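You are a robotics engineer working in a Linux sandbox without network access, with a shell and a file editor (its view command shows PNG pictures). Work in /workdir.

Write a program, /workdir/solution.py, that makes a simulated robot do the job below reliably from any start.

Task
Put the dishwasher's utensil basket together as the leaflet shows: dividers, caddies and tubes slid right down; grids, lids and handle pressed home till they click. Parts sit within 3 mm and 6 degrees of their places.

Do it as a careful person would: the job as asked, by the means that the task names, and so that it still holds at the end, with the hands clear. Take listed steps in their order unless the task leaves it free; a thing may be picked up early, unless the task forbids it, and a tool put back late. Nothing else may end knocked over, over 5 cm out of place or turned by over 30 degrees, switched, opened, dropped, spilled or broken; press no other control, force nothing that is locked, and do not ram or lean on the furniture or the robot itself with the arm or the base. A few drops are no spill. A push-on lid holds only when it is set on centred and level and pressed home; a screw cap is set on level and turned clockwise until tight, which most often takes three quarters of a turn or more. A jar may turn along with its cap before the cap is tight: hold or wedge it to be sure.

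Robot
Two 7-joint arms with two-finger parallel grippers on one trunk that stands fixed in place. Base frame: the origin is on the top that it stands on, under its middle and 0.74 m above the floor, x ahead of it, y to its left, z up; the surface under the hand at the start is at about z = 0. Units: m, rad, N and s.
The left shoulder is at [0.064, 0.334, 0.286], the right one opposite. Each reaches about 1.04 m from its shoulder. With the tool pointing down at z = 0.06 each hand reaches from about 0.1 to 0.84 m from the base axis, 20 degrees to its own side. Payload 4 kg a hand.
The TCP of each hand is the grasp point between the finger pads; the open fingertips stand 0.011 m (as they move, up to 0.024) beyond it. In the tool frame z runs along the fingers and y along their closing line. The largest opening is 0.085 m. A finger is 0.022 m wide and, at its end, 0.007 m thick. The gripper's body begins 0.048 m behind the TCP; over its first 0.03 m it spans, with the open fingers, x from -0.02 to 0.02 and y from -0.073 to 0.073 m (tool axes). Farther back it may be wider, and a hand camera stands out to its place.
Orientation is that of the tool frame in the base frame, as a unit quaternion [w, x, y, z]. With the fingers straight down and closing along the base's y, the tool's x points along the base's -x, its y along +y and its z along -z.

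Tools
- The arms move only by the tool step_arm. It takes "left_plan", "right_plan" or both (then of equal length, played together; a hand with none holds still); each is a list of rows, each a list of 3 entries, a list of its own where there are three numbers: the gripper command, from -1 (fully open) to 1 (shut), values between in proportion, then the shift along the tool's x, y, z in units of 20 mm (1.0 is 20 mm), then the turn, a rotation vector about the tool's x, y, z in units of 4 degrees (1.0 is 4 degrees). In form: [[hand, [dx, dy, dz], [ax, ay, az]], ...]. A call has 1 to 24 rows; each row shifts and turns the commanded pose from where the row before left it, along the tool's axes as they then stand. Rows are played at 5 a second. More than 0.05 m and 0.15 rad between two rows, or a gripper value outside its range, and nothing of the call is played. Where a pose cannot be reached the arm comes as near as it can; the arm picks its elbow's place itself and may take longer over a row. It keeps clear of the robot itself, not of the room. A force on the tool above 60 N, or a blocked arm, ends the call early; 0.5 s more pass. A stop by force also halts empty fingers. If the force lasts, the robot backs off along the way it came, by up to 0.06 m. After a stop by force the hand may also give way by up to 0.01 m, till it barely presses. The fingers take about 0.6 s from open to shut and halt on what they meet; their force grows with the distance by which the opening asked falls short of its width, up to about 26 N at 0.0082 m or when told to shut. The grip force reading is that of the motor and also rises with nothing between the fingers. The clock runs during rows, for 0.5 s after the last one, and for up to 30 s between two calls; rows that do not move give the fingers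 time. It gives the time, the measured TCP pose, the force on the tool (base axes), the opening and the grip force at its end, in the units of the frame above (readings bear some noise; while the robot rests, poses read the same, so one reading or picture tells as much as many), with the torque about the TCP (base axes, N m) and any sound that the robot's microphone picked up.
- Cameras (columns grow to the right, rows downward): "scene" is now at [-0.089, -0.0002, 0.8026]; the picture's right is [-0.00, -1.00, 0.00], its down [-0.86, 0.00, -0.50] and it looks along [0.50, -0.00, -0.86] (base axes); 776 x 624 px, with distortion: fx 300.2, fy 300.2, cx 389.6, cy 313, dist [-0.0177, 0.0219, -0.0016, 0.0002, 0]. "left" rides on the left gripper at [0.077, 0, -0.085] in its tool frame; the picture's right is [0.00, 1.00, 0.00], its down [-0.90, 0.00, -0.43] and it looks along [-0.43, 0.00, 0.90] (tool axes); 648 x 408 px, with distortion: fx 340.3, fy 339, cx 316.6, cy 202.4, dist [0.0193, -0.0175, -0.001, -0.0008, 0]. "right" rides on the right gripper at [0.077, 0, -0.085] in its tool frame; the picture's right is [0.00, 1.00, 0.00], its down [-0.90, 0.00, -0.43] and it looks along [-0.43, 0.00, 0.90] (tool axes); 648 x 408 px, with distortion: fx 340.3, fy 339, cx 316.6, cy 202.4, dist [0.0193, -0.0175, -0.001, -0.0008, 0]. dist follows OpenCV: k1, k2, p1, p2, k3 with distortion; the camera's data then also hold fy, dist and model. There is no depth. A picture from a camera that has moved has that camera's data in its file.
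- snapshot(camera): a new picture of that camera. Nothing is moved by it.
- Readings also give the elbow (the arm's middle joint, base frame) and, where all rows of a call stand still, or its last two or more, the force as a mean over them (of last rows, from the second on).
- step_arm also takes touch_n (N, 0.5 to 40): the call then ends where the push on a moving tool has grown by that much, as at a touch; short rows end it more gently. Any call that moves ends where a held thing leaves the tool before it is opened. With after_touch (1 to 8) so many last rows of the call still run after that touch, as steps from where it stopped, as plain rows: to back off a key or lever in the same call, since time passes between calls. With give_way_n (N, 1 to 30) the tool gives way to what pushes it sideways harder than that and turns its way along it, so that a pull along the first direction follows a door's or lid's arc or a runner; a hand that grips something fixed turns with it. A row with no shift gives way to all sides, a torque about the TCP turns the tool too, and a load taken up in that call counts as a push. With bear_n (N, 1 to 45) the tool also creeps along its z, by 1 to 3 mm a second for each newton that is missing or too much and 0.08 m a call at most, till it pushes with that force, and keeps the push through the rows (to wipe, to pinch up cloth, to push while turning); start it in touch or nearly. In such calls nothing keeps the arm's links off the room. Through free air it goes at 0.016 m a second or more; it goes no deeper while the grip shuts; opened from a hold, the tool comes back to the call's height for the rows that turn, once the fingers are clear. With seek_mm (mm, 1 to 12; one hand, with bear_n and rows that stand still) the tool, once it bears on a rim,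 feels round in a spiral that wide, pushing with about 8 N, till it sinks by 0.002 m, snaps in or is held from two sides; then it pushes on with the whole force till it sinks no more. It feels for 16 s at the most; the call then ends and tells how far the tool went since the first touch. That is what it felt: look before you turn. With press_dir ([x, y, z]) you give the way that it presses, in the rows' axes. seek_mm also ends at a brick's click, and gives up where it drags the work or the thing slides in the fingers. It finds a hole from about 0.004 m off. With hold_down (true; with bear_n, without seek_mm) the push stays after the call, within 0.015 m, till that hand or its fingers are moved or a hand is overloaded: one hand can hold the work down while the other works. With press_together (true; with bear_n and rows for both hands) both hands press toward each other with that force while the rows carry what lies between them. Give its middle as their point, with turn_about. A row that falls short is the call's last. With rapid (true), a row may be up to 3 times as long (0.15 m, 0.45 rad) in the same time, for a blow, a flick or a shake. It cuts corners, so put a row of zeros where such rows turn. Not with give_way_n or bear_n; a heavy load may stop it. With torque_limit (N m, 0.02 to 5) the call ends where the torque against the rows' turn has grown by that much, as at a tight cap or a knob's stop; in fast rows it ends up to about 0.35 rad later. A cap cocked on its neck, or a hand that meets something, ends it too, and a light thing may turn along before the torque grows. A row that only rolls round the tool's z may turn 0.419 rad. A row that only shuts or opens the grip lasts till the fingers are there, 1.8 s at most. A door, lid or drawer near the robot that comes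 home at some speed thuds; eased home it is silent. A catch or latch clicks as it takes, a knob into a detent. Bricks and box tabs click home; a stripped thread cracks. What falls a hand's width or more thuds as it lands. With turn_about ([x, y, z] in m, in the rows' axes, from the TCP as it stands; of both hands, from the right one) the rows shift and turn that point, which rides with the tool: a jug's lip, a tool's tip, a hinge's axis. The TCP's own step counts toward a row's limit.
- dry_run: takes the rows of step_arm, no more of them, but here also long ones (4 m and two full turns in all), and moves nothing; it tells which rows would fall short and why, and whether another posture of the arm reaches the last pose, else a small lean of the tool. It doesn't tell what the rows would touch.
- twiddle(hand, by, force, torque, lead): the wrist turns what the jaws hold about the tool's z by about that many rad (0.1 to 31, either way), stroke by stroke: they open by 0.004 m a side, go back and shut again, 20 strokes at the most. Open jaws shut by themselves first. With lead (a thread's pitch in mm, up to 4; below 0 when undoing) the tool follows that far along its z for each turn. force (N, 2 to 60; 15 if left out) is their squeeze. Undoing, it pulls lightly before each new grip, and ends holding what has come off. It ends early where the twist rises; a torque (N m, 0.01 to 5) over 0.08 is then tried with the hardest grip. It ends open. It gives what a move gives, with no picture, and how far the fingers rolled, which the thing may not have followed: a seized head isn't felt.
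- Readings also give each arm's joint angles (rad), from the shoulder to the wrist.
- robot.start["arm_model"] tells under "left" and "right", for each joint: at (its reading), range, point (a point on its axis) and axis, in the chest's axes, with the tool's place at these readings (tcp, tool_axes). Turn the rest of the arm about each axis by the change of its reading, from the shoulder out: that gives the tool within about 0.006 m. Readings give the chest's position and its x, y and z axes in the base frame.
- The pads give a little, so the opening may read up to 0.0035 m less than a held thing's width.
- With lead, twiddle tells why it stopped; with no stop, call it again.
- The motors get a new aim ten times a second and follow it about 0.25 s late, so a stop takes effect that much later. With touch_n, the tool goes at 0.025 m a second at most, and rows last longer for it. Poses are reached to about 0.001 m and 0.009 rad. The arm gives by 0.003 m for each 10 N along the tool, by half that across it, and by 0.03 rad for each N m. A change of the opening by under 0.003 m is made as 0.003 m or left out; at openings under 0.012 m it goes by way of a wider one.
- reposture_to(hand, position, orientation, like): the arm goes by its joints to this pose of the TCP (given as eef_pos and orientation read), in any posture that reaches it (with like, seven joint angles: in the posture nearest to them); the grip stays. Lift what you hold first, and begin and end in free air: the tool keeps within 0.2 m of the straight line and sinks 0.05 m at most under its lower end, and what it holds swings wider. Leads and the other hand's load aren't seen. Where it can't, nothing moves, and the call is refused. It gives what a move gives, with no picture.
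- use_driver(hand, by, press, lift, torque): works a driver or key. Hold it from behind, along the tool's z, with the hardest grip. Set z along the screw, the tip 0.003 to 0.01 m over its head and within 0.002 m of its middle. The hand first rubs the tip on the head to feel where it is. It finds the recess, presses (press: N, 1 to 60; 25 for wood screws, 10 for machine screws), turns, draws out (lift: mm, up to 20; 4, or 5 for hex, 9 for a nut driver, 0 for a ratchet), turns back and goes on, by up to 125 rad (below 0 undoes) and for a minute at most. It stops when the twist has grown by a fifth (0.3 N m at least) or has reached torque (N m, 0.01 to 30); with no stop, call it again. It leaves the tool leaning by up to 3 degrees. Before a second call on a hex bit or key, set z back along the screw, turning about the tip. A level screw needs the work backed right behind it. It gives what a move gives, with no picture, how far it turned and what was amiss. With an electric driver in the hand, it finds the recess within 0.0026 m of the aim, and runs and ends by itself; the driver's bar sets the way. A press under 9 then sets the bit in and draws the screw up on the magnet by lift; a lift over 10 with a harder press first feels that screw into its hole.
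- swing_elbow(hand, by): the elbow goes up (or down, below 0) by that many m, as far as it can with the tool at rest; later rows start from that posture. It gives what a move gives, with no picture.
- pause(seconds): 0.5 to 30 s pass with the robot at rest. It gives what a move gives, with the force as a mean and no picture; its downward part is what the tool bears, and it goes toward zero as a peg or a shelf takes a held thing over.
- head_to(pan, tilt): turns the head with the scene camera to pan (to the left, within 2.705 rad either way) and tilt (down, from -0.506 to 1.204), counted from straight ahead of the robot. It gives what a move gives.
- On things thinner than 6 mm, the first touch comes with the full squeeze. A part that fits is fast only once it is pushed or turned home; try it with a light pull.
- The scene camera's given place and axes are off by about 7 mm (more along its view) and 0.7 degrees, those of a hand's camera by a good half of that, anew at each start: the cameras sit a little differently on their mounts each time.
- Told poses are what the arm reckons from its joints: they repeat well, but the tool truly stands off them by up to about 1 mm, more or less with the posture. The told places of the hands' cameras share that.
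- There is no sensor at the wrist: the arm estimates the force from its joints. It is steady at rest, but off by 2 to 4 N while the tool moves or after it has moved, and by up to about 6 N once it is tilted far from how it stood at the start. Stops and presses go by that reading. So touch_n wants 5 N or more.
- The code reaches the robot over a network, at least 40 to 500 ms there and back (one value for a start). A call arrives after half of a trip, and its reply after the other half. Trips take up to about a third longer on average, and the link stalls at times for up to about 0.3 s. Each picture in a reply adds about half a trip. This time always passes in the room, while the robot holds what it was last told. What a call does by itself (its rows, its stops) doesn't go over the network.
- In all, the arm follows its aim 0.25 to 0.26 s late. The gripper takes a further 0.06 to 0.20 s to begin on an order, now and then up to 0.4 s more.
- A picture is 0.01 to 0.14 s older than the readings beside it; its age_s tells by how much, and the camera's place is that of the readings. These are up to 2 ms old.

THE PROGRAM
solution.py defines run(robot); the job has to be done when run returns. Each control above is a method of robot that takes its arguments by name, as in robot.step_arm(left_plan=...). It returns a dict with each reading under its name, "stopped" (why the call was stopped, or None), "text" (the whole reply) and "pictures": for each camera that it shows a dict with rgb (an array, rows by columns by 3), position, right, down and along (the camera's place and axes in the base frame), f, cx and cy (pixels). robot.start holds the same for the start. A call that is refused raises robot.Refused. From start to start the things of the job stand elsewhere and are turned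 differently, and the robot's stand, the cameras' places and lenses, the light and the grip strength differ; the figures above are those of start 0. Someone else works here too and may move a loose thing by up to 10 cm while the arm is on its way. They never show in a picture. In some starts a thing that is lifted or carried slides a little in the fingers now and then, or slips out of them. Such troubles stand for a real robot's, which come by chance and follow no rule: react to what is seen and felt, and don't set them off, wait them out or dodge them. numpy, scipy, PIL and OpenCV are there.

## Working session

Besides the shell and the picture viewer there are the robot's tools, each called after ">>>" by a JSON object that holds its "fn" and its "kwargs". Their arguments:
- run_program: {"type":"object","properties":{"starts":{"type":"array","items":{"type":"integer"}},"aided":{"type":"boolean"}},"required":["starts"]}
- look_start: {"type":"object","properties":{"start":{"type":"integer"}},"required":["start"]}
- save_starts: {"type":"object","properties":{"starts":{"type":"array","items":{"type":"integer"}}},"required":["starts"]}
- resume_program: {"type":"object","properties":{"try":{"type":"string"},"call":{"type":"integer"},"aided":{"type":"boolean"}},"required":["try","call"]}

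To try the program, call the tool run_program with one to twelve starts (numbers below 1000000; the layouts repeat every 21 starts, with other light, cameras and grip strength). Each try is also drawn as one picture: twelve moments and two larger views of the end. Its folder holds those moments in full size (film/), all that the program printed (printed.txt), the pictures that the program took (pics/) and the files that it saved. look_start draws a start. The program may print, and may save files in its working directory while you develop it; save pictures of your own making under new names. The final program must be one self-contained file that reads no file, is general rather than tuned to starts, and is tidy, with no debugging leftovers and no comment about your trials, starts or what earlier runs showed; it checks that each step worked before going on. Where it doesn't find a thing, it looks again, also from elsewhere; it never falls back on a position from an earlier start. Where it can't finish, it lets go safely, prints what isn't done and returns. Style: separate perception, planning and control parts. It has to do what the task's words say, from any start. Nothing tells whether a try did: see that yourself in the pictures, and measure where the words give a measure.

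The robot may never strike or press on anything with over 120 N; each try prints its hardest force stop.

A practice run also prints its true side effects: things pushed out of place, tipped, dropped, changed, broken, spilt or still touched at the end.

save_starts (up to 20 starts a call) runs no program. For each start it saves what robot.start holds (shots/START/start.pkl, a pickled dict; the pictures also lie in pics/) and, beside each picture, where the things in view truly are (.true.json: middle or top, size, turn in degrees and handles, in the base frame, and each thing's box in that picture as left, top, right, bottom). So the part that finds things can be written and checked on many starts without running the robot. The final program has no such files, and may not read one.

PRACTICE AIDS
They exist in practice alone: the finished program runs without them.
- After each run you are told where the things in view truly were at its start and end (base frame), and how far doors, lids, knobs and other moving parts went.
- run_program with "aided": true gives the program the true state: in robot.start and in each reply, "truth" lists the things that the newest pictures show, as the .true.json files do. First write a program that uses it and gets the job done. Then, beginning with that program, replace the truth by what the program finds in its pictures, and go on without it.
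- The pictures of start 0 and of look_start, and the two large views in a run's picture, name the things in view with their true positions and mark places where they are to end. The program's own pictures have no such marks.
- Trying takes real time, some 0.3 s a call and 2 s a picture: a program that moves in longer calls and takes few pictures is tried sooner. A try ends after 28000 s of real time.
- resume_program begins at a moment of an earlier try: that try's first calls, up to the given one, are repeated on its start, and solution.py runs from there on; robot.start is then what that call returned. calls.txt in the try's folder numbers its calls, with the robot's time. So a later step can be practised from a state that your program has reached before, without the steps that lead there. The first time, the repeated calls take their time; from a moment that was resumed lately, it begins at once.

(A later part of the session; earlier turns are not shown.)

```bash
cd /workdir/dev; grep -v "#LOG" src/d_finding.py | sed -n 1,420p
```

```text
from c_vision import *  #DEV


# ======================================================================
# Perception: finding things
# ======================================================================

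RESTING = (4 * MM, 4 * MM, 2 * MM, 0.03, 0.03, 0.08)
STANDING = (3 * MM, 3 * MM, 0.3 * MM, 0.0005, 0.0005, 0.02)
HANGING = (1 * MM, 1 * MM, 0.3 * MM, 0.003, 0.003, 0.02)
REGISTERED = (0.3 * MM,) * 3 + (0.001,) * 3
CALIBRATED = (0.6 * MM,) * 3 + (0.002,) * 3
UNCALIBRATED = (5 * MM,) * 3 + (0.006,) * 3
FAINT, LIKELY, SURE = 0.36, 0.45, 0.66      # qualities of a fit
CLEARLY = 0.06                              # a difference between two of them
STILL = (1.5 * MM, 1.5 * MM, 0.7 * MM, 0.01, 0.01, 0.03)
LYING = (2 * MM,) * 3 + (0.03,) * 3
BOX_FRAME = np.array([point for point in product(np.linspace(0, 1, 7), repeat=3) if np.isin(point, (0, 1)).sum() > 1])


def is_upright(body):
    return body.pose[2, 2] > np.cos(4 * DEG) and body.pose[2, 3] < 8 * MM


def spun(body, vector):
    """The body's pose, turned about its middle."""
    return frame(body.middle) @ turn(*vector) @ frame(-body.middle) @ body.pose


def corners_of(box):
    return np.array([[box[i, 0], box[j, 1], box[k, 2]] for i in (0, 1) for j in (0, 1) for k in (0, 1)])


def resting(shape, tilt=np.eye(4)):
    """The shape tilted and set on the table, its middle over the origin."""
    lowest = min(apply(tilt, corners_of(box))[:, 2].min() for box in shape.hull)
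    return shift(*-apply(tilt, shape.middle)[:2], -lowest) @ tilt


def silhouette(view, solids):
    """A mask of the pixels that these (pose, boxes) cover."""
    mask = np.zeros(view.size[::-1], np.uint8)
    for pose, boxes in solids:
        for box in boxes:
            points = apply(pose, box[0] + BOX_FRAME * (box[1] - box[0]))
            points = points[(points - view.pose[:3, 3]) @ view.pose[:3, 2] > 0.01]
            if len(points):
                cv2.fillConvexPoly(mask, cv2.convexHull((8 * view.project(points)).astype(np.int32)), 1, shift=3)
    return mask.astype(np.float32)


def colour_cast(view, fingers):
    """The warmth and greenness that light and camera add, as seen on the fingers, which are a warm grey."""
    mask = cv2.erode(silhouette(view, [fingers]), np.ones((9, 9))) > 0
    tints = np.log(cv2.GaussianBlur(view.rgb.astype(np.float32), (0, 0), 1.5)[mask] + 0.5) @ TINT_AXES.T
    darker_half = tints[tints[:, 2] <= np.median(tints[:, 2])]
    return 0.76 * np.median(darker_half[:, :2], axis=0) - (0.046, 0.014)


def unexplained(view, known):
    """A mask of the pixels that neither the robot nor a known thing covers."""
    solids = [(body.pose, body.shape.bounds[None]) for body in known if body.shape is not TRAY]
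    return 1 - silhouette(view, [*solids, *view.blinds])


def overlap(views, body, others):
    """How well the body's silhouette matches the patch of its colour, 0 to 1."""
    both, either = 0.0, 1.0
    around = body.shape.bounds + np.array([[-12 * MM], [12 * MM]])
    for view in views:
        weight = silhouette(view, [(body.pose, [around])]) * unexplained(view, [o for o in others if o is not body])
        mask, likeness = silhouette(view, [(body.pose, body.shape.hull)]), view.likeness(body.shape.colours)
        both += (weight * mask * likeness).sum()
        either += (weight * np.maximum(mask, likeness)).sum()
    return both / either


def proposals(views, shape, rest, known, area, count):
    """Places in the area (low and high corner) where the pictures have a patch like the shape."""
    step = np.clip(shape.radius / 8, 5 * MM, 15 * MM)
    xs, ys = (np.arange(low, high, step) for low, high in np.transpose(area))
    cells = np.stack(np.meshgrid(xs, ys, 0.0, indexing="ij"), -1)[:, :, 0]
    inside = apply(rest, shape.face_points)
    around = apply(rest, shape.outline + 3 * step * shape.normals[shape.main].sum(1))
    around = around[box_distance(apply(inverse(rest), around * (1, 1, 0) + UP * np.clip(
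        around[:, 2:], inside[:, 2].min(), inside[:, 2].max())), shape.bounds[None]) > 2 * step]
    levels = np.unique(np.quantile(inside[:, 2], [0.15, 0.4, 0.65, 0.9]).round(2))
    volume = np.zeros((len(levels), *cells.shape[:2], 2), np.float32)
    for view in views:
        mask = unexplained(view, known)
        likeness = view.likeness(shape.colours) * (view.texture if shape.perforated else 1)
        layers = cv2.GaussianBlur(np.dstack([likeness * mask, mask]), (0, 0), 2)
        for layer, level in zip(volume, levels):
            layer += sample(layers, view.project(cells + UP * level)) * view.covers(cells + UP * level)[..., None]
    volume = volume[..., 0] / (volume[..., 1] + 0.3)
    points = np.concatenate([inside, around])
    weights = np.r_[np.full(len(inside), 1 / len(inside)), np.full(len(around), -0.7 / len(around))]
    level_of = np.abs(points[:, 2:] - levels).argmin(1)
    half = int(np.hypot(*points.T[:2]).max() / step) + 2
    heat = np.zeros(cells.shape[:2], np.float32)
    for yaw in range(0, 360, 15):
        kernels = np.zeros((len(levels), 2 * half + 1, 2 * half + 1), np.float32)
        offsets = np.round(apply(turn(z=yaw * DEG), points)[:, :2] / step).astype(int) + half
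        np.add.at(kernels, (level_of, *offsets.T), weights)
        heat = np.maximum(heat, sum(cv2.filter2D(layer, -1, kernel, borderType=cv2.BORDER_CONSTANT)
                                    for layer, kernel in zip(volume, kernels)))
    for _ in range(count):
        best = np.unravel_index(heat.argmax(), heat.shape)
        if heat[best] < 0.12:
            return
        yield cells[best]
        heat[np.linalg.norm(cells - cells[best], axis=2) < 0.6 * shape.radius] = 0


def best_views(views, body, others, count):
    points = body.shape.face_points[thinned(np.arange(len(body.shape.face_points)), 300)]
    merits = [in_sight(view, body, points, others).mean() / view.pixel_size(body.middle) for view in views]
    return [views[k] for k in np.argsort(merits)[::-1][:count] if merits[k] > 0.25 * max(merits)]


def share_in_sight(views, body, others):
    """How much of what the best of the views could show of the body it does show."""
    points = body.shape.face_points[thinned(np.arange(len(body.shape.face_points)), 300)]
    eyes = [apply(inverse(body.pose), view.pose[:3, 3]) for view in views]
    facing = [(~hidden_by(body.shape.bars, eye, points, 0.4 * MM)).sum() for eye in eyes]
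    return max(in_sight(view, body, points, others).sum() / (1 + most) for view, most in zip(views, facing))


def quality(views, body, others=()):
    """How well the pictures bear out the body's edges and colour, 0 to 1."""
    share, count = agreement(views, body, others)
    fills = [sample(view.likeness(body.shape.colours), view.project(places)[None])[0]
             for view in views for places in [face_places(view, body, others)] if len(places)]
    if not fills:
        return 0.0
    return share * count / (count + 15) * min(1.0, np.concatenate(fills).mean() / (0.35 if body.shape is TUBE else 0.6))


def fit_alone(views, body, others, spread, view_spread, reaches=(3, 2, 1.5), about=None):
    """Fits one body and tells its quality; the cameras give way for this fit only."""
    poses = [view.pose for view in views]
    play = Play(frame(body.middle) if about is None else about, spread)
    fit(views, {body: play}, others, [view_spread] * len(views), reaches=reaches)
    merit = quality(views, body, others)
    for view, pose in zip(views, poses):
        view.pose = pose
    return merit


def locate(views, shape, poses, span, others, spread=RESTING, view_spread=CALIBRATED, keep=4, most_views=4):
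    """The body that fits best within `span` of one of the poses, and its quality."""
    probe = Body(shape, poses[0])
    views = best_views(views, probe, others, most_views)
    if not views:
        return probe, 0.0
    step = max(span / 5, 2 * MM)
    shifts = lattice_of(step, span, span, 0)
    scores = search(views, probe, poses, shifts, step, others)
    tried, results = [], []
    for row in np.argsort(-scores.max(1)):
        if len(tried) == keep or any(gap_between(poses[row], pose)[1] < 25 * DEG for pose in tried):
            continue
        tried.append(poses[row])
        body = Body(shape, frame(shifts[scores[row].argmax()]) @ poses[row])
        for fine in (step / 2, step / 4)[:1 + (step > 4 * MM)]:
            turned = [spun(body, (0, 0, k * min(fine / shape.radius, 5 * DEG))) for k in range(-2, 3)]
            near = lattice_of(fine, 3 * fine, 3 * fine, 0)
            fine_scores = search(views, body, turned, near, fine, others)
            best_turn, best_shift = np.unravel_index(fine_scores.argmax(), fine_scores.shape)
            body.pose = frame(near[best_shift]) @ turned[best_turn]
        results.append((body, fit_alone(views, body, others, spread, view_spread, (4, 3, 2, 1.5))))
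    return max(results, key=lambda result: result[1] + overlap(views, result[0], others))


def check_turn(views, body, others, **options):
    """Tries the body at all turns about its own axis, since several of them look much alike."""
    poses = [body.pose @ turn(z=yaw * DEG) for yaw in range(0, 360, 10 if body.shape is TUBE else 90)]
    return locate(views, body.shape, poses, 6 * MM, others, most_views=5, **options)


def stands_free(body, others):
    """Whether the body keeps out of the other things and out from under the leaflet."""
    def clashes(other):
        local = apply(inverse(other.pose), body.middle)
        if other.shape is body.shape is TRAY:
            return np.linalg.norm(local) < TRAY.radius
        if other.shape is LEAFLET:
            return local[0] > 0 and abs(local[1]) < 0.21
        inside = box_distance(local[None], other.shape.hull)[0] < 0
        amid = np.linalg.norm(local - other.shape.middle) < 12 * MM
        return (inside or amid) and TRAY not in (body.shape, other.shape)

    return not any(map(clashes, others))


def area_around(point, reach):
    return np.array([point[:2] - reach, point[:2] + reach])


def find(views, shape, known, area, count, tilt=np.eye(4), yaws=range(0, 360, 10), **options):
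    """Up to `count` bodies of the shape that rest in the area and are not known yet."""
    rest, found, doubtful = shift(z=2 * MM * (shape is not BASKET)) @ resting(shape, tilt), [], []
    for place in proposals(views, shape, rest, known, area, 4 + 2 * count):
        poses = [frame(place) @ turn(z=yaw * DEG) @ rest for yaw in yaws]
        body, merit = locate(views, shape, poses, max(0.4 * shape.radius, 16 * MM), [*known, *found], **options)
        if merit > 0.7 * LIKELY and shape in (CADDY, TUBE):
            body, merit = check_turn(views, body, [*known, *found], **options)
        if merit > SURE and stands_free(body, [*known, *found]):
            found.append(body)
        elif merit > LIKELY:
            doubtful.append((merit, body))
        if len(found) == count:
            break
    for _, body in sorted(doubtful, key=lambda item: -item[0]):
        if len(found) < count and stands_free(body, [*known, *found]):
            found.append(body)
    return found


def follow(views, body, others, spread):
    """Where a body is now that has stayed about where it was, and the quality of that."""
    others, best = [other for other in others if other is not body], Body(body.shape, body.pose)
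    merit = fit_alone(views, best, others, spread, CALIBRATED, (3, 3, 2, 1.5))
    for span, widest_turn in ((14 * MM, 12), (40 * MM, 30)):
        if merit < SURE:
            poses = [spun(body, (0, 0, yaw * DEG)) for yaw in np.linspace(-widest_turn, widest_turn, 9)]
            farther, farther_merit = locate(views, body.shape, poses, span, others, spread)
            if farther_merit > merit + CLEARLY and stands_free(farther, others):
                best, merit = farther, farther_merit
    return best, merit


def calibrate(views, basket):
    """How a hand's camera really sits on its mount, from views of the basket; None if they disagree."""
    shifts = lattice_of(2 * MM, 18 * MM, 18 * MM, 14 * MM)
    seen = np.concatenate([shifts[search([view], basket, [basket.pose], shifts, 2 * MM)[0].argmax()]
                           for view in views])
    rows = np.vstack([np.hstack([np.eye(3)[:, :2], -view.pose[:3, :3]]) for view in views])
    weights = np.ones(len(seen))
    for _ in range(6):
        errors = np.linalg.lstsq(rows * weights[:, None], seen * weights, rcond=None)[0]
        weights = 1 / np.hypot(rows @ errors - seen, 1.5 * MM)
    guess = Body(BASKET, shift(*errors[:2]) @ basket.pose)
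    for view in views:
        view.pose = view.told @ frame(errors[2:])
    rest = fit(views, {guess: Play(guess.pose, STANDING)}, view_spread=[REGISTERED] * len(views),
               mount_spread=(3 * MM,) * 3 + (0.01,) * 3, reaches=(3, 3, 2, 1.5, 1.5))
    if np.mean([agreement([view], guess)[0] for view in views]) < 0.62:
        return None
    basket.pose = guess.pose
    return frame(errors[2:]) @ rest


def register(views, basket, others):
    """Moves the basket as the first view shows it, and the other cameras till they agree; tells how well they do."""
    shifts = lattice_of(1 * MM, 4 * MM, 4 * MM, 0)
    seen = [shifts[sum(search([view], basket, [basket.pose], shifts, 1 * MM, others, main_only)[0]
                       for main_only in (True, False)).argmax()] for view in views]
    basket.pose = frame(seen[0]) @ basket.pose
    for view, offset in zip(views, seen):
        view.pose = frame(seen[0] - offset) @ view.pose
    fit(views, {basket: Play(basket.pose, STANDING)}, others, work_spreads(views))
    return agreement(views, basket, others)[0]


def work_spreads(views):
    """How far the working hand's camera and the ones that look on may be off."""
    return [(0.4 * MM,) * 3 + (0.002,) * 3] + [(1 * MM,) * 3 + (0.004,) * 3] * (len(views) - 1)


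def turn_basket_right(views, basket):
    """Puts the side with the tubes' channels where the views of the long walls show it."""
    def match(pose):
        offsets = []
        for view in views:
            edges = Edges(view, Body(BASKET, pose), most=4000)
            x, y, z = BASKET.points[edges.index].T
            near_side = y * apply(inverse(pose), view.pose[:3, 3])[1] > 0
            at_channels = (np.abs(np.abs(x) - 52 * MM) < 15 * MM) & (np.abs(y) > 41 * MM) & (z < 62 * MM)
            offsets += list(edges.match(2.0)[near_side & at_channels])
        return np.nan_to_num(np.exp(-np.square(offsets) / 0.8)).sum() / (len(offsets) + 1)

    views = [view for view in views if abs(unit(view.pose[:3, 3] - basket.middle) @ basket.pose[:3, 1]) > 0.38]
    basket.pose = max(basket.pose, basket.pose @ turn(z=np.pi), key=match)


def see_in_hand(views, part, held, others):
    """Finds how the part lies between the pads, where it may have slid or turned; tells the quality."""
    tool, rest = views[0].tool, [other for other in others if other is not part]

    def fitted(pose, doubt=CLEARLY):
        guess = Body(part.shape, pose)
        merit = fit_alone(views, guess, rest, in_hand_spread(part), CALIBRATED, (3, 3, 2), tool)
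        return merit + agreement(views, guess, rest, True)[0] - doubt, merit, guess.pose

    def searched(pose, angles, step, span):
        guess = Body(part.shape, pose)
        poses = [spun(guess, tool[:3, 1] * angle * DEG) for angle in angles]
        shifts = lattice_of(step, span, 0, span) @ tool[:3, :3].T
        scores = sum(search(views, guess, poses, shifts, step, rest, main_only) for main_only in (True, False))
        best_pose, best_shift = np.unravel_index(scores.argmax(), scores.shape)
        return frame(shifts[best_shift]) @ poses[best_pose]

    def fitted_near(pose):
        return fitted(searched(pose, range(-16, 17, 2), 1.5 * MM, 13.5 * MM))

    results = [fitted(tool @ held, doubt=0), fitted_near(tool @ held)]
    if max(merit for _, merit, _ in results) < LIKELY + 0.1:
        results += [fitted_near(searched(tool @ held, range(first, first + 45, 5), 4 * MM, 48 * MM))
                    for first in range(-90, 90, 45)]
    _, merit, part.pose = max(results, key=lambda result: result[0])
    return merit


def see_in_seat(views, part, home, others):
    """Finds how the part stands in its seat, where it may not be right down; tells the quality."""
    results, rest = [], [other for other in others if other is not part]
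    for height in np.arange(0, 10, 3) * MM:
        guess = Body(part.shape, shift(z=height) @ home)
        merit = fit_alone(views, guess, rest, (1 * MM, 1 * MM, 1.5 * MM) + (0.02,) * 3, REGISTERED)
        results.append((merit + agreement(views, guess, rest, True)[0], merit, guess.pose))
    _, merit, part.pose = max(results, key=lambda result: result[0])
    return merit


def between_pads(body, held, before):
    """A pose in the tool frame with only what flat pads allow: a slide along them and a turn about their line."""
    if body.shape is TUBE:
        return held
    motion = held @ inverse(before)
    return frame(motion[:3, 3] * (1, 0, 1)) @ turn(y=rotation_vector(motion)[1]) @ before


def in_hand_spread(part):
    return 3 * MM, 0.6 * MM, 3 * MM, 0.005, 0.05, 0.05 if part.shape is TUBE else 0.007


# ======================================================================
# Perception: parts that have fallen and lie anyhow
# ======================================================================

ADRIFT = (6 * MM,) * 3 + (0.15,) * 3


def skin_of(shape, count=120):
    """Points spread evenly over the shape's convex hull, from its middle, and their normals."""
    hull = ConvexHull(shape.outline - shape.middle)
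    first, second, third = hull.points[hull.simplices].transpose(1, 0, 2)
    areas = np.cumsum(np.linalg.norm(np.cross(second - first, third - first), axis=1))
    ticks = np.arange(count) + 0.5
    facet = np.searchsorted(areas, ticks * areas[-1] / count)
    out, across = np.sqrt(ticks * 0.7549 % 1)[:, None], (ticks * 0.5698 % 1)[:, None]
    points = first[facet] + out * (second - first)[facet] + out * across * (third - second)[facet]
    return points.astype(np.float32), hull.equations[facet, :3].astype(np.float32)


def seated_pieces(bodies):
    return [Body(piece, body.pose @ pose) for body in bodies for piece, pose in body.shape.pieces]


def evidence(view, shape, known):
    """For each pixel, from -1 to 1, how much it speaks for a part of that shape that isn't known yet."""
    def beyond(bodies):
        return cv2.erode(unexplained(view, bodies), np.ones((7, 7)))

    likeness = view.likeness(shape.colours) * (view.texture if shape.perforated else 1)
    patch = cv2.morphologyEx(likeness, cv2.MORPH_CLOSE, cv2.getStructuringElement(cv2.MORPH_ELLIPSE, (15, 15)))
    basket = next(body for body in known if body.shape.name == BASKET.name)
    seated = seated_pieces([basket])
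    telling = beyond([body for body in known if body.shape is LEAFLET or body.shape.colours[0] in shape.colours])
    if shape is DIVIDER:
        telling *= beyond([basket])
    elif "dark" in shape.colours:
        telling *= np.maximum(beyond([basket]), 1 - beyond([body for body in seated if body.shape is not DIVIDER]))
        patch *= np.clip(2 - 6 * cv2.GaussianBlur(view.likeness(("yellow", "blue", "teal")), (0, 0), 6), 0, 1)
    against = np.clip(1 - 3 * patch, 0, 1) * (0.25 + 0.75 * unexplained(view, known))
    return np.clip(3 * patch - 1, 0, 1) * telling - against


class Swarm:
    """Many guesses at a part's pose, which are bettered by how their silhouettes cover its patches."""

    def __init__(self, views, shape, known, area):
        size = int(40000 * np.prod(area[1] - area[0]))
        self.views, self.shape, self.random = views, shape, np.random.default_rng(0)
        self.points, self.normals = skin_of(shape)
        self.maps = [evidence(view, shape, known) for view in views]
        self.middles = self.random.uniform([*area[0], 0], [*area[1], 0.14], (size, 3))
        self.axes = Rotation.random(size, 0).as_matrix()

    def scores(self, middles, axes, blur):
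        turned = axes.astype(np.float32).transpose(0, 2, 1)
        points, normals = self.points @ turned, self.normals @ turned
        middles[:, 2] = np.maximum(middles[:, 2], -points[..., 2].min(1))
        points, total = points + middles[:, None].astype(np.float32), 0.0
        for view, image in zip(self.views, self.maps):
            sight = view.pose[:3, 3].astype(np.float32) - points
            areas = np.maximum((sight * normals).sum(2), 0) / (sight * sight).sum(2) ** 1.5
            image = np.pad(cv2.GaussianBlur(image, (0, 0), blur)[1:-1, 1:-1], 1)
            total = total + (areas * sample(image, view.project(points))).mean(1)
        return total * 4 * 0.33 ** 2 / len(self.views)

    def settle(self, size=100, brood=12, rounds=22):
        """The poses at which the best guesses end up, the best first, and its score."""
        batches = [slice(first, first + 5000) for first in range(0, len(self.middles), 5000)]
        scores = np.concatenate([self.scores(self.middles[batch], self.axes[batch], 6) for batch in batches])
        chosen = np.argsort(-scores)[:size]
        middles, axes, rows = self.middles[chosen], self.axes[chosen], np.arange(size)
        for step in np.geomspace(1, 0.07, rounds):
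            noise = step * self.random.normal(size=(size, brood, 6)) * (np.arange(brood) > 0)[:, None]
            tried_middles = (middles[:, None] + 12 * MM * noise[..., :3]).reshape(-1, 3)
            turns = Rotation.from_rotvec(0.4 * noise[..., 3:].reshape(-1, 3)).as_matrix()
            tried_axes = turns @ np.repeat(axes, brood, axis=0)
            scores = self.scores(tried_middles, tried_axes, 2 + 4 * step).reshape(size, brood)
            best = rows * brood + scores.argmax(1)
            middles, axes = tried_middles[best], tried_axes[best]
        order = np.argsort(-scores.max(1))
        return [frame(middles[k], axes[k]) @ frame(-self.shape.middle) for k in order], scores.max()

    def support(self, body, others):
```

```bash
cd /workdir/dev; grep -n "def laying" -A26 src/h_ways.py | cut -d- -f2-; grep -n "def obstacles" -B22 -A40 src/g_routes.py | cut -d- -f2- | head -120; grep -n "def basket_shape" -A26 src/*.py | cut -d- -f3-; cat exp/inject.py; cat cfg.txt; cat exp/resume.py; grep -n "class Slipped" -A8 src/*.py | cut -d- -f3-
```

```text
179:    def laying(self, arm, part, grip):
        """Where to lay the held part down in the open, as flat as the hand allows; or None."""
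        obstacles, rests = self.space.obstacles(arm, [part], parked=True), []
        for roll in np.radians((0, 25, -25, 50, -50)):
            rest = resting(part.shape, frame(axes=(turn(x=roll) @ DOWN @ inverse(grip.pose))[:3, :3]))
            rests.append(shift(z=max(0.0, -Solid(rest @ grip.pose, hand_boxes(grip.width)).low[2])) @ rest)
        rests.sort(key=lambda rest: apply(rest, part.shape.middle)[2])
        upright = [resting(part.shape)] if grip.seating and self.stands_up(part, grip) else []
        for rest, spot in product([*upright, *rests], self.space.open_spots([part])):
            goals = [frame(spot) @ turn(z=yaw * DEG) @ rest for yaw in range(0, 360, 30)]
            way = cheapest(Placing(goal, self.effort_to_leave(arm, grip, goal, obstacles)) for goal in goals
                           if clear([Solid(goal, part.shape.bounds)], self.space.thing_solids([part])))
            if way:
                return way.goal
        return None

    def dragging(self, part):
        """A pick with shut fingers that drags a part into the open, and the shift to make; or None."""
        others = [Solid(solid.pose, solid.boxes) for solid in (*self.space.thing_solids([part]), MAST)]
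        moves = []

        def is_free(move):
            return clear([Solid(frame(move + 3 * MM * UP) @ part.pose, part.shape.hull)], others)

        for direction in (rotation((0, 0, angle))[:, 0] for angle in np.radians(range(0, 360, 15))):
            moves += takewhile(is_free, (direction * length for length in np.arange(10, 160, 10) * MM))
        if not moves:

class Space:
    """Where the arms can be and go."""

    def __init__(self, world, arms):
        self.world, self.arms = world, arms
        self.unknown = UNSURVEYED
        self.random = np.random.default_rng(0)

    def other(self, arm):
        return next(other for other in self.arms if other is not arm)

    def thing_solids(self, without=()):
        held = [arm.load for arm in self.arms]
        solids = [Solid(body.pose, body.shape.hull, 2.5 * MM) for body in self.world.things
                  if body not in without and body not in held]
        for leaflet in self.world.loose(LEAFLET):
            behind = frame(leaflet.pose[:3, 3]) @ turn(z=heading(leaflet.pose))
            solids += [Solid(leaflet.pose, block((0, 60), 210, (0, 297)), 6 * MM),
                       Solid(behind, block((190, 900), 2000, (0, 2000)))]
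        return solids

98:    def obstacles(self, arm, without=(), parked=False, berth=25 * MM):
        """All that the arm has to keep clear of; the other arm where it is, or parked."""
        other = self.other(arm)
        joints = other.kinematics.solve(park_pose(other)) if parked else other.joints
        return [TABLE, MAST, base_solid(other), *arm_solids(other, joints, margin=berth),
                *self.unknown, *self.thing_solids(without)]

    @staticmethod
    def stands_clear(arm, joints, obstacles, opening=None, extra=0.0, own_base=None):
        solids = arm_solids(arm, joints, opening)
        return clear(solids, obstacles, extra) and clear(solids[2:], [own_base or base_solid(arm), solids[0]], extra)

    def reachable(self, arm, pose, obstacles):
        joints = arm.kinematics.solve(pose)
        return joints is not None and self.stands_clear(arm, joints, obstacles, extra=8 * MM)

    def effort(self, arm, poses, obstacles, opening=None):
        """How awkward it is for the arm to go through these poses; infinite if it can't."""
        joints, worst = None, 0.0
        for pose in poses:
            joints = arm.kinematics.solve(pose, joints)
            if joints is None or not self.stands_clear(arm, joints, obstacles, opening):
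                return np.inf
            tightness = 10 * max(0.0, 0.15 - arm.kinematics.room(joints)) + 4 * max(0.0, 0.9 - abs(joints[3]))
            worst = max(worst, tightness + 3 * abs(joints[2]))
        return worst

    @staticmethod
    def raised(arm, pose, near=None):
        """The pose moved up till the hand and its load are at carrying height, or as far as it reaches."""
        for rise in np.arange(CARRY_HEIGHT - min(solid.low[2] for solid in hand_solids(arm, pose)), 1 * MM, -10 * MM):
            if arm.kinematics.solve(shift(z=rise) @ pose, near) is not None:
                return shift(z=rise) @ pose
        return pose

    def goes_straight(self, arm, goal):
        obstacles = self.obstacles(arm, berth=2 * MM)
        postures = [arm.kinematics.solve(blend(arm.aim, goal, share), arm.joints) for share in (0.25, 0.5, 0.75, 1)]
        return all(joints is not None and self.stands_clear(arm, joints, obstacles) for joints in postures)

    def route(self, arm, goal):
src/b_shapes.py:142:def basket_shape():
    rows, columns = holes(6, 14.86, 12.2, 52), holes(22, 8.95, 5.6)
    plates = [(block(102, 45, (0, 4)), dict(x=columns, y=holes(9, 9.23, 5.6)))]
    plain = []
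    for side in (-1, 1):
        plates.append((block(102, (42 * side, 45 * side), (0, 100)), dict(x=columns, z=rows)))
        plates.append((block((99 * side, 102 * side), 45, (0, 100)), dict(y=holes(9, 8.57, 5.6), z=rows)))
        for slot in (-52, 0, 52):
            plain.append(block((slot - 5.4, slot + 5.4), (42 * side, 45 * side), (0, 100)))
            plain += [block((slot + 1.8 * k, slot + 5.4 * k), (38 * side, 42 * side), (0, 100)) for k in (-1, 1)]
        front = 52 * side
        plain.append(block((99 * side, 102 * side), 13.8, (0, 60)))
        plain.append(block((front - 13.8, front + 13.8), (-45, -42), (0, 60)))
        for k in (-1, 1):
            plain.append(block((102 * side, 109.3 * side), (11 * k, 13.8 * k), (0, 60)))
            plain.append(block((106.5 * side, 109.3 * side), (4.3 * k, 13.8 * k), (0, 60)))
            plain.append(block((front + 11 * k, front + 13.8 * k), (-52.3, -45), (0, 60)))
            plain.append(block((front + 4.3 * k, front + 13.8 * k), (-52.3, -49.5), (0, 60)))
    return Shape("basket", "grey", plain, plates, spacing=6 * MM)


DIVIDER_HOLES = dict(y=holes(8, 8.67, 5.4), z=holes(6, 12.85, 9.9, 51))


def divider_shape():
    return Shape("divider", "white", [], [(block(1.5, 41.5, (0, 96)), DIVIDER_HOLES)])

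CFG = eval(open('/workdir/dev/cfg.txt').read())
_call = Arm.call
INJ = dict(load=None, left=-1, done=set())
def _inject(self, control, **arguments):
    if self.load is not None and self.load.shape.name != 'basket':
        if 'rng' not in INJ: INJ['rng'] = np.random.default_rng(int(STATE['job'].world.basket.middle[0] * 1e3) + CFG['seed'])
        if INJ['load'] is not self.load:
            INJ['from'] = self.load.middle; INJ['load'] = self.load; w = STATE['job'].world; key = sum(s.part is not None for s in w.seats) + 13 - len(w.seats)
            INJ['left'] = INJ['rng'].integers(*CFG.get('when', (1, 11))) if key not in INJ['done'] and INJ['rng'].uniform() < CFG['prob'].get(self.load.shape.name, CFG['prob']['default']) else -1
            INJ['done'].add(key)
        INJ['left'] -= 1
        if INJ['left'] == 0:
            row = lambda c: {f'{self.name}_plan': [[c, [0, 0, 0], [0, 0, 0]]] * 3}
            self.aim = self.pose
            if CFG.get('to'):
                job, r = STATE['job'], INJ['rng']; b = job.world.basket; kind = CFG['to'][r.integers(len(CFG['to']))]
                place = {'in': lambda: apply(b.pose, (r.uniform(-0.07, 0.07), r.uniform(-0.02, 0.02), 0)), 'rim': lambda: apply(b.pose, (r.uniform(-0.12, 0.12), r.uniform(-0.06, 0.06), 0)),
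                         'way': lambda: b.middle + r.uniform(0.2, 1) * (INJ['from'] - b.middle) + r.normal(0, 0.02, 3), 'mast': lambda: np.array([r.uniform(0.1, 0.16), r.uniform(-0.15, 0.2), 0])}[kind]()
                to = frame((*place[:2], 0.14 + self.load.middle[2] - Solid(self.load.pose, self.load.shape.bounds).low[2])) @ turn(z=r.uniform(-0.6, 0.6)) @ frame(-self.load.middle) @ self.aim
                with suppress(Trouble): job.pilot.make_way_for(self); job.pilot.travel(self, to)
                note('INJECT at', kind)
                if self.load is None: return _call(self, 'pause', seconds=0.5)
            elif self.load.shape.name in CFG.get('aim', ()):
                b, r = STATE['job'].world.basket, INJ['rng']; off = b.middle - self.load.middle
                if np.hypot(*off[:2]) < 0.2:
                    to = frame(self.load.middle + off * (1, 1, 0) * r.uniform(0.4, 1) + UP * 0.025) @ turn(z=r.uniform(-0.7, 0.7)) @ frame(-self.load.middle) @ self.aim
                    self.move(shift(z=0.025) @ self.aim, to)
            self.robot.step_arm(**row(float(np.clip(1 - 2 * (self.grip.width + 8 * MM) / WIDEST, -1, 1)))); self.robot.step_arm(**row(self.command))
            STATE['calls'] += 2
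            note('INJECT', self.load.shape.name, np.round(self.load.middle, 3))
            control, arguments = 'pause', dict(seconds=0.5); self.aim = self.pose
    return _call(self, control, **arguments)
Arm.call = _inject
def experiment(job):
    w = job.world
    job.scout.first_look()
    with suppress(Trouble): job.make_room()
    for name in CFG.get('skip', ()):
        w.seats = [s for s in w.seats if s.shape.name != name]
    while w.next_seats() and w.next_seats()[0].shape.name != CFG.get('until'):
        try:
            job.fill_one_seat()
        except (Trouble, GivenUp) as reason:
            note('GIVEN UP', reason)
            shape = w.next_seats()[0].shape
            w.seats = [s for s in w.seats if s.part or not (s.shape is shape or s.on and not s.on.part)]
            if any(a.load for a in job.arms): break
    job.finish()
dict(seed=31, prob={'default':0.25, 'divider':0, 'caddy':0.6, 'tube':0.5, 'handle':0.5}, when=(2,8), to=('way','way','way','rim'))
def restore(robot, run, st, k):
    d = pickle.load(open(f'/workdir/runs/{run:03d}_start{st}/shots.pkl', 'rb')); s = d['shots'][k]
    start = dict(robot.start); start['arm_model'] = d['model']
    start.update(robot.pause(seconds=0.5)); robot.start = start
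    job = STATE['job'] = Job(robot); w = job.world
    by = {x.name: x for x in (BASKET, DIVIDER, HANDLE, CADDY, TUBE, SPOON_GRID, FORK_GRID, LID, TRAY, LEAFLET)}
    w.things = [Body(by[n], p.copy()) for n, p in s['world']]; w.basket = w.things[0]
    for seat, f in zip(w.seats, s['seats']):
        if f and HANDLING[seat.shape].railed:
            seat.part = min([b for b in w.things if b.shape.name == seat.shape.name], key=lambda b: np.linalg.norm(b.pose[:3, 3] - (w.basket.pose @ seat.pose)[:3, 3]))
        elif f:
            p = Body(seat.shape, w.host(seat).pose @ seat.pose); w.things.append(p); w.fill(seat, p)
    for arm in job.arms:
        arm.mount = [x['mount'] for x in d['shots'] if x['cam'] == arm.name][-1]
        arm.casts = [x['cast'] for x in d['shots'] if x['cam'] == arm.name and 'cast' in x][-3:]
        arm.command = float(np.clip(1 - 2 * arm.opening / WIDEST, -1, 1))
    job.space.unknown = []; job.scout.first_look = lambda: None
    job.scout.azimuth = s.get('azimuth', 0)
    return job
def run(robot):
    np.set_printoptions(suppress=True, linewidth=200)
    try:
        RES = eval(open('/workdir/dev/resume.txt').read())
        job = restore(robot, *RES[:3])
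        if len(RES) > 3: job.doubtful_place = np.array(RES[3])
        if 'INJ' in globals(): INJ['done'].add(sum(s.part is not None for s in job.world.seats))
        experiment(job)
    except Exception:
        note(traceback.format_exc()); print(traceback.format_exc()[-400:])
    finally:
        pickle.dump(dict(shots=SH, model=robot.start['arm_model']), open('shots.pkl', 'wb'))
src/i_arm.py:133:class Slipped(Trouble):
    def __init__(self, body):
        super().__init__(f"the {body.shape.name} slipped out of the fingers", body.middle * (1, 1, 0))
        self.body = body


# ======================================================================
# Control: getting about
# ======================================================================
```

```bash
cd /workdir; cmp solution.py dev/clean_v18.py && echo same; wc -l solution.py; ls; ls dev/src; cat dev/odd.py
```

```text
same
3028 solution.py
dev
pics
runs
shots
solution.py
start0
view
a_geometry.py
b_shapes.py
c_vision.py
d_finding.py
e_kinematics.py
f_world.py
g_routes.py
h_ways.py
i_arm.py
j_scout.py
k_fitter.py
l_job.py
import sys,glob,os,re,cv2,numpy as np
W=246;H=W*408//648;C=7
def rows(d,skip=0):
    L=[l.split() for l in open(f'/workdir/runs/{d}/calls.txt') if l.split()[3]!='pause']
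    s=''.join({'step_arm':'.','reposture_to':'-','snapshot':'P'}[l[3]] for l in L)
    fs=sorted((f for f in glob.glob(f'/workdir/runs/{d}/pics/*.png') if not os.path.basename(f).startswith('000')),key=lambda f:int(os.path.basename(f).split('_')[0]))
    ts=[l[1] for l in L if l[3]=='snapshot']; assert len(fs)==len(ts)
    out=[]
    for m in list(re.finditer(r'(-+P){3,}',s))[1+skip:]:
        k=s[:m.start()].count('P'); n=m.group().count('P'); print(d,'look-around at',ts[k],'s',n,'pictures')
        row=[]
        for j in range(k-2,k-2+C):
            im=cv2.resize(cv2.imread(fs[j])[::-1,::-1],(W,H),interpolation=cv2.INTER_AREA)
            for c,t in (((0,0,0),3),((255,255,255),1)): cv2.putText(im,f'{d[9:]} {ts[j]}s {os.path.basename(fs[j])[:5]}',(2,12),0,0.4,c,t)
            row.append(im)
        out.append(np.hstack(row))
    return out
cv2.imwrite(sys.argv[1],np.vstack([r for d in sys.argv[2:] for r in rows(d.split(':')[0],int((d.split(':')+['0'])[1]))]))
```

```bash
cd /workdir; cat dev/src/l_job.py
```

```text
from k_fitter import *  #DEV


# ======================================================================
# The job
# ======================================================================

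PATIENCE = 40       # looks, moves and tries that may go by without a part being seated


class GivenUp(Exception):
    pass


class Job:
    def __init__(self, robot):
        readings = dict(robot.start)
        self.arms = [Arm(robot, readings, name) for name in ("left", "right")]
        self.world = World()
        self.space = Space(self.world, self.arms)
        self.planner = Planner(self.world, self.space)
        self.pilot = Pilot(self.space)
        self.scout = Scout(self.world, self.space, self.pilot)
        self.handler = Handler(self.world, self.space, self.pilot)
        self.fitter = Fitter(self.world, self.space, self.pilot, self.handler)
        self.doubtful_place = None      # where to look before going on
        self.basket_place = None        # where the basket stood before it was lifted
        self.picked_shapes = set()
        self.searches, self.slides, self.tippings = 0, 0, 0

    def run(self):
        try:
            self.scout.first_look()
            while self.world.next_seats():
                self.fill_one_seat()
        except Exception as reason:
            print("Stopped:", reason)
            note(traceback.format_exc())  #LOG
        self.finish()

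    def fill_one_seat(self):
        seats = self.world.next_seats()
        self.searches, self.planner.failed = 0, []
        for _ in range(PATIENCE):
            try:
                self.advance(self.world.next_seats())
            except Trouble as trouble:
                note("TROUBLE", trouble)  #LOG
                self.doubtful_place = self.doubtful_place if trouble.place is None else trouble.place
                if isinstance(trouble, Slipped) and trouble.body is not self.world.basket:
                    self.world.things.remove(trouble.body)
            if any(seat.part for seat in seats):
                return
        raise GivenUp(f"a {seats[0].shape.name} could not be put in")

    def advance(self, seats):
        """Does the next thing that is needed to fill one of the seats."""
        world, shape = self.world, seats[0].shape
        if self.doubtful_place is not None:
            return self.look_again()
        holder = next((arm for arm in self.arms if arm.load), None)
        if holder:
            return self.pass_on(holder, seats)
        parts = world.loose(shape)
        for seat, part in product(seats, parts):
            home = world.host(seat).pose @ seat.pose
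            if world.lodges_in(seat, part) and (seat.clicked or not self.planner.failures_at(home)):
                with self.remembering(home):
                    return self.press_home(seat, part)
        if world.missing(shape) and (self.searches < 3 or not parts):
            return self.search(shape)
        strays = list(filter(world.is_astray, parts))
        if not strays:
            self.make_room()
        pick = self.planner.best_pick(strays or parts, seats)
        if strays and shape in POURED_PARTS and (pick is None or len(self.planner.failed) > 1):
            return self.tip_out()
        if pick is None:
            return self.free_up(max(strays or parts, key=lambda part: part.middle[2]))
        note_pick(pick)  #LOG
        self.picked_shapes.add(shape)
        with self.remembering(pick.part.pose @ pick.grip.pose):
            self.handler.pick(pick)
        return self.pass_on(pick.arm, seats)

    def look_again(self):
        place, self.doubtful_place = self.doubtful_place, None
        self.scout.look_around(place)

    @contextmanager
    def remembering(self, pose):
        """Notes a failure against this pose, so that another way is tried next."""
        try:
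            yield
        except Slipped:
            raise
        except Trouble:
            self.planner.failed.append(pose)
            raise

    def pass_on(self, arm, seats):
        """Takes the held part to a seat, or to where it can be gripped better."""
        part = arm.load
        placing = part.shape is seats[0].shape and self.planner.onward(arm, part, arm.grip, seats)
        note_placing(placing)  #LOG
        if not placing:
            return self.lay_down(arm)
        if placing.seat:
            with self.remembering(self.world.host(placing.seat).pose @ placing.goal @ arm.grip.pose):
                return self.fitter.mount(arm, placing)
        arm.grip = replace(arm.grip, changes=arm.grip.changes + 1)
        with self.remembering(placing.goal @ arm.grip.pose):
            return self.handler.hand_over(arm, placing) if placing.taking else self.handler.set_down(arm, placing.goal)

    def lay_down(self, arm):
        if arm.load is self.world.basket:
            goal = self.planner.basket_return(arm, self.basket_place)
            note("basket back", tw(self.basket_place, goal))  #LOG
        else:
            goal = self.planner.laying(arm, arm.load, arm.grip)
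        if goal is None:
            raise GivenUp(f"there is no room to lay the {arm.load.shape.name} down")
        with self.remembering(goal @ arm.grip.pose):
            self.handler.set_down(arm, goal)
        self.doubtful_place = goal[:3, 3]

    def free_up(self, part):
        """Where no hand gets at a part: slides the basket away from it, or else drags it into the open."""
        if any(self.make_room([Solid(part.pose, part.shape.bounds, room * MM)]) for room in (80, 45)):
            self.doubtful_place = part.middle
            return
        plan = self.planner.dragging(part)
        if not plan:
            self.planner.failed = []
            self.world.things.remove(part)
            raise Trouble(f"no hand gets at the {part.shape.name}", part.middle)
        pick, move = plan
        note("drag", pick.arm.name, np.round(part.middle, 3), np.round(move, 3), round(pick.cost, 1))  #LOG
        self.planner.forget_failures_near(part.middle + move)
        self.planner.failed.append(part.pose @ pick.grip.pose)
        self.doubtful_place = part.middle + move / 2
        self.handler.drag(pick, move)

    def press_home(self, seat, part):
        pick = cheapest(self.planner.picks(part, seating_grips(part.shape)))
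        if pick is None:
            raise Trouble(f"no hand gets at the {part.shape.name} to press it home")
        self.fitter.press_home(pick, seat)
        self.fitter.confirm(self.scout.views_of(part.middle), seat, part)

    def search(self, shape):
        """Looks for a part around the basket and over the whole table; it may be hidden in the basket or behind it."""
        world, self.searches = self.world, self.searches + 1
        if self.searches > 7:
            raise GivenUp(f"a {shape.name} is nowhere to be seen")
        if self.searches % 2:
            self.scout.look_around(world.basket.middle)
            if world.missing(shape):
                self.scout.search_table(0.32 + 0.02 * self.searches)
        elif shape in POURED_PARTS and shape in self.picked_shapes:
            self.tip_out()
        else:
            self.make_room([Solid(leaflet.pose, LEAFLET.hull, 0.11) for leaflet in world.loose(LEAFLET)])

    def tip_out(self):
        """Pours what lies loose in the basket onto the table."""
        world, self.tippings = self.world, self.tippings + 1
        if self.tippings > 6:
            raise GivenUp("tipping the basket out doesn't help")
        for seat in [seat for seat in world.seats if seat.part and seat.shape is DIVIDER]:
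            self.lay_aside(world.vacate(seat))
        strays = [part for shape in PARTS for part in world.loose(shape) if world.is_astray(part)]
        plan = self.planner.pouring()
        note("tip out", plan and (plan[0].arm.name, plan[1], np.round(plan[0].grip.pose[:3, 3] / MM)))  #LOG
        if plan is None:
            raise GivenUp("the basket can't be tipped out")
        (pick, spot, tools), self.basket_place = plan, world.basket.pose
        with self.remembering(pick.part.pose @ pick.grip.pose):
            self.handler.pick(pick)
        world.things = [body for body in world.things if body not in strays]
        self.doubtful_place = (spot + self.basket_place[:3, 3]) / 2
        with self.remembering(tools[0]):
            self.handler.pour(pick.arm, tools)
        self.planner.failed = []

    def lay_aside(self, divider):
        """Takes a divider from its slot to the table if a hand gets at it, lest it fall out on another part."""
        pick = cheapest(self.planner.picks(divider, seating_grips(DIVIDER)))
        if pick:
            note_pick(pick)  #LOG
            with suppress(Trouble):
                self.handler.draw_out(pick)
            if pick.arm.load:
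                self.lay_down(pick.arm)
                self.look_again()

    def make_room(self, in_the_way=()):
        """Slides the basket aside if it is too near other things or these solids; tells whether it did."""
        plan = self.slides < 6 and self.planner.basket_slide(list(in_the_way))
        if plan:
            pick, goal = plan
            self.slides += 1
            note("slide basket", pick.arm.name, tw(self.world.basket.pose, goal))  #LOG
            with self.remembering(pick.part.pose @ pick.grip.pose):
                self.handler.slide_basket(pick, goal)
        return bool(plan)

    def finish(self):
        """Lets go of whatever is held, takes the hands clear and tells what is left to do."""
        for arm, release in product(self.arms, (self.lay_down, self.handler.set_down_below)):
            with suppress(Exception):
                if arm.load:
                    release(arm)
        for arm in self.arms:
            with suppress(Exception):
                self.pilot.make_way_for(arm)
        left = [seat.shape.name for seat in self.world.seats if not seat.part]
        print("Not done: " + ", ".join(left) if left else "The basket is put together.")


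def run(robot):
    Job(robot).run()
```

```bash
cd /workdir; ls runs | tail -14; python3 dev/odd.py /tmp/a.png 056_start104 056_start79 056_start46 056_start48 056_start50 056_start51 057_start53 057_start54 057_start56 057_start59 057_start125 2>&1 | tail -30; for d in runs/056* runs/057*; do echo $d; tail -1 $d/calls.txt; cat $d/printed.txt; done
```

```text
055_start62
055_start83
056_start104
056_start46
056_start48
056_start50
056_start51
056_start79
057_start125
057_start53
057_start54
057_start56
057_start57
057_start59
Traceback (most recent call last):
  File "/workdir/dev/odd.py", line 18, in <module>
    cv2.imwrite(sys.argv[1],np.vstack([r for d in sys.argv[2:] for r in rows(d.split(':')[0],int((d.split(':')+['0'])[1]))]))
                            ~~~~~~~~~^^^^^^^^^^^^^^^^^^^^^^^^^^^^^^^^^^^^^^^^^^^^^^^^^^^^^^^^^^^^^^^^^^^^^^^^^^^^^^^^^^^^^^^
ValueError: need at least one array to concatenate
runs/056_start104
633 1130.8 s reposture_to
The basket is put together.
runs/056_start46
641 1187.3 s reposture_to
The basket is put together.
runs/056_start48
645 1196.5 s reposture_to
The basket is put together.
runs/056_start50
641 1330.0 s reposture_to
The basket is put together.
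runs/056_start51
626 1277.3 s reposture_to
The basket is put together.
runs/056_start79
645 1274.9 s reposture_to
The basket is put together.
runs/057_start125
656 1305.4 s reposture_to
The basket is put together.
runs/057_start53
611 1244.8 s reposture_to
The basket is put together.
runs/057_start54
637 1156.5 s reposture_to
The basket is put together.
runs/057_start56
646 1201.4 s reposture_to
The basket is put together.
runs/057_start57
476 1242.1 s reposture_to
Stopped: a divider could not be put in
Not done: divider, divider, spoon grid, spoon grid, fork grid, fork grid, caddy, caddy, caddy lid, caddy lid, tube, tube, handle
runs/057_start59
655 1140.5 s reposture_to
The basket is put together.
```

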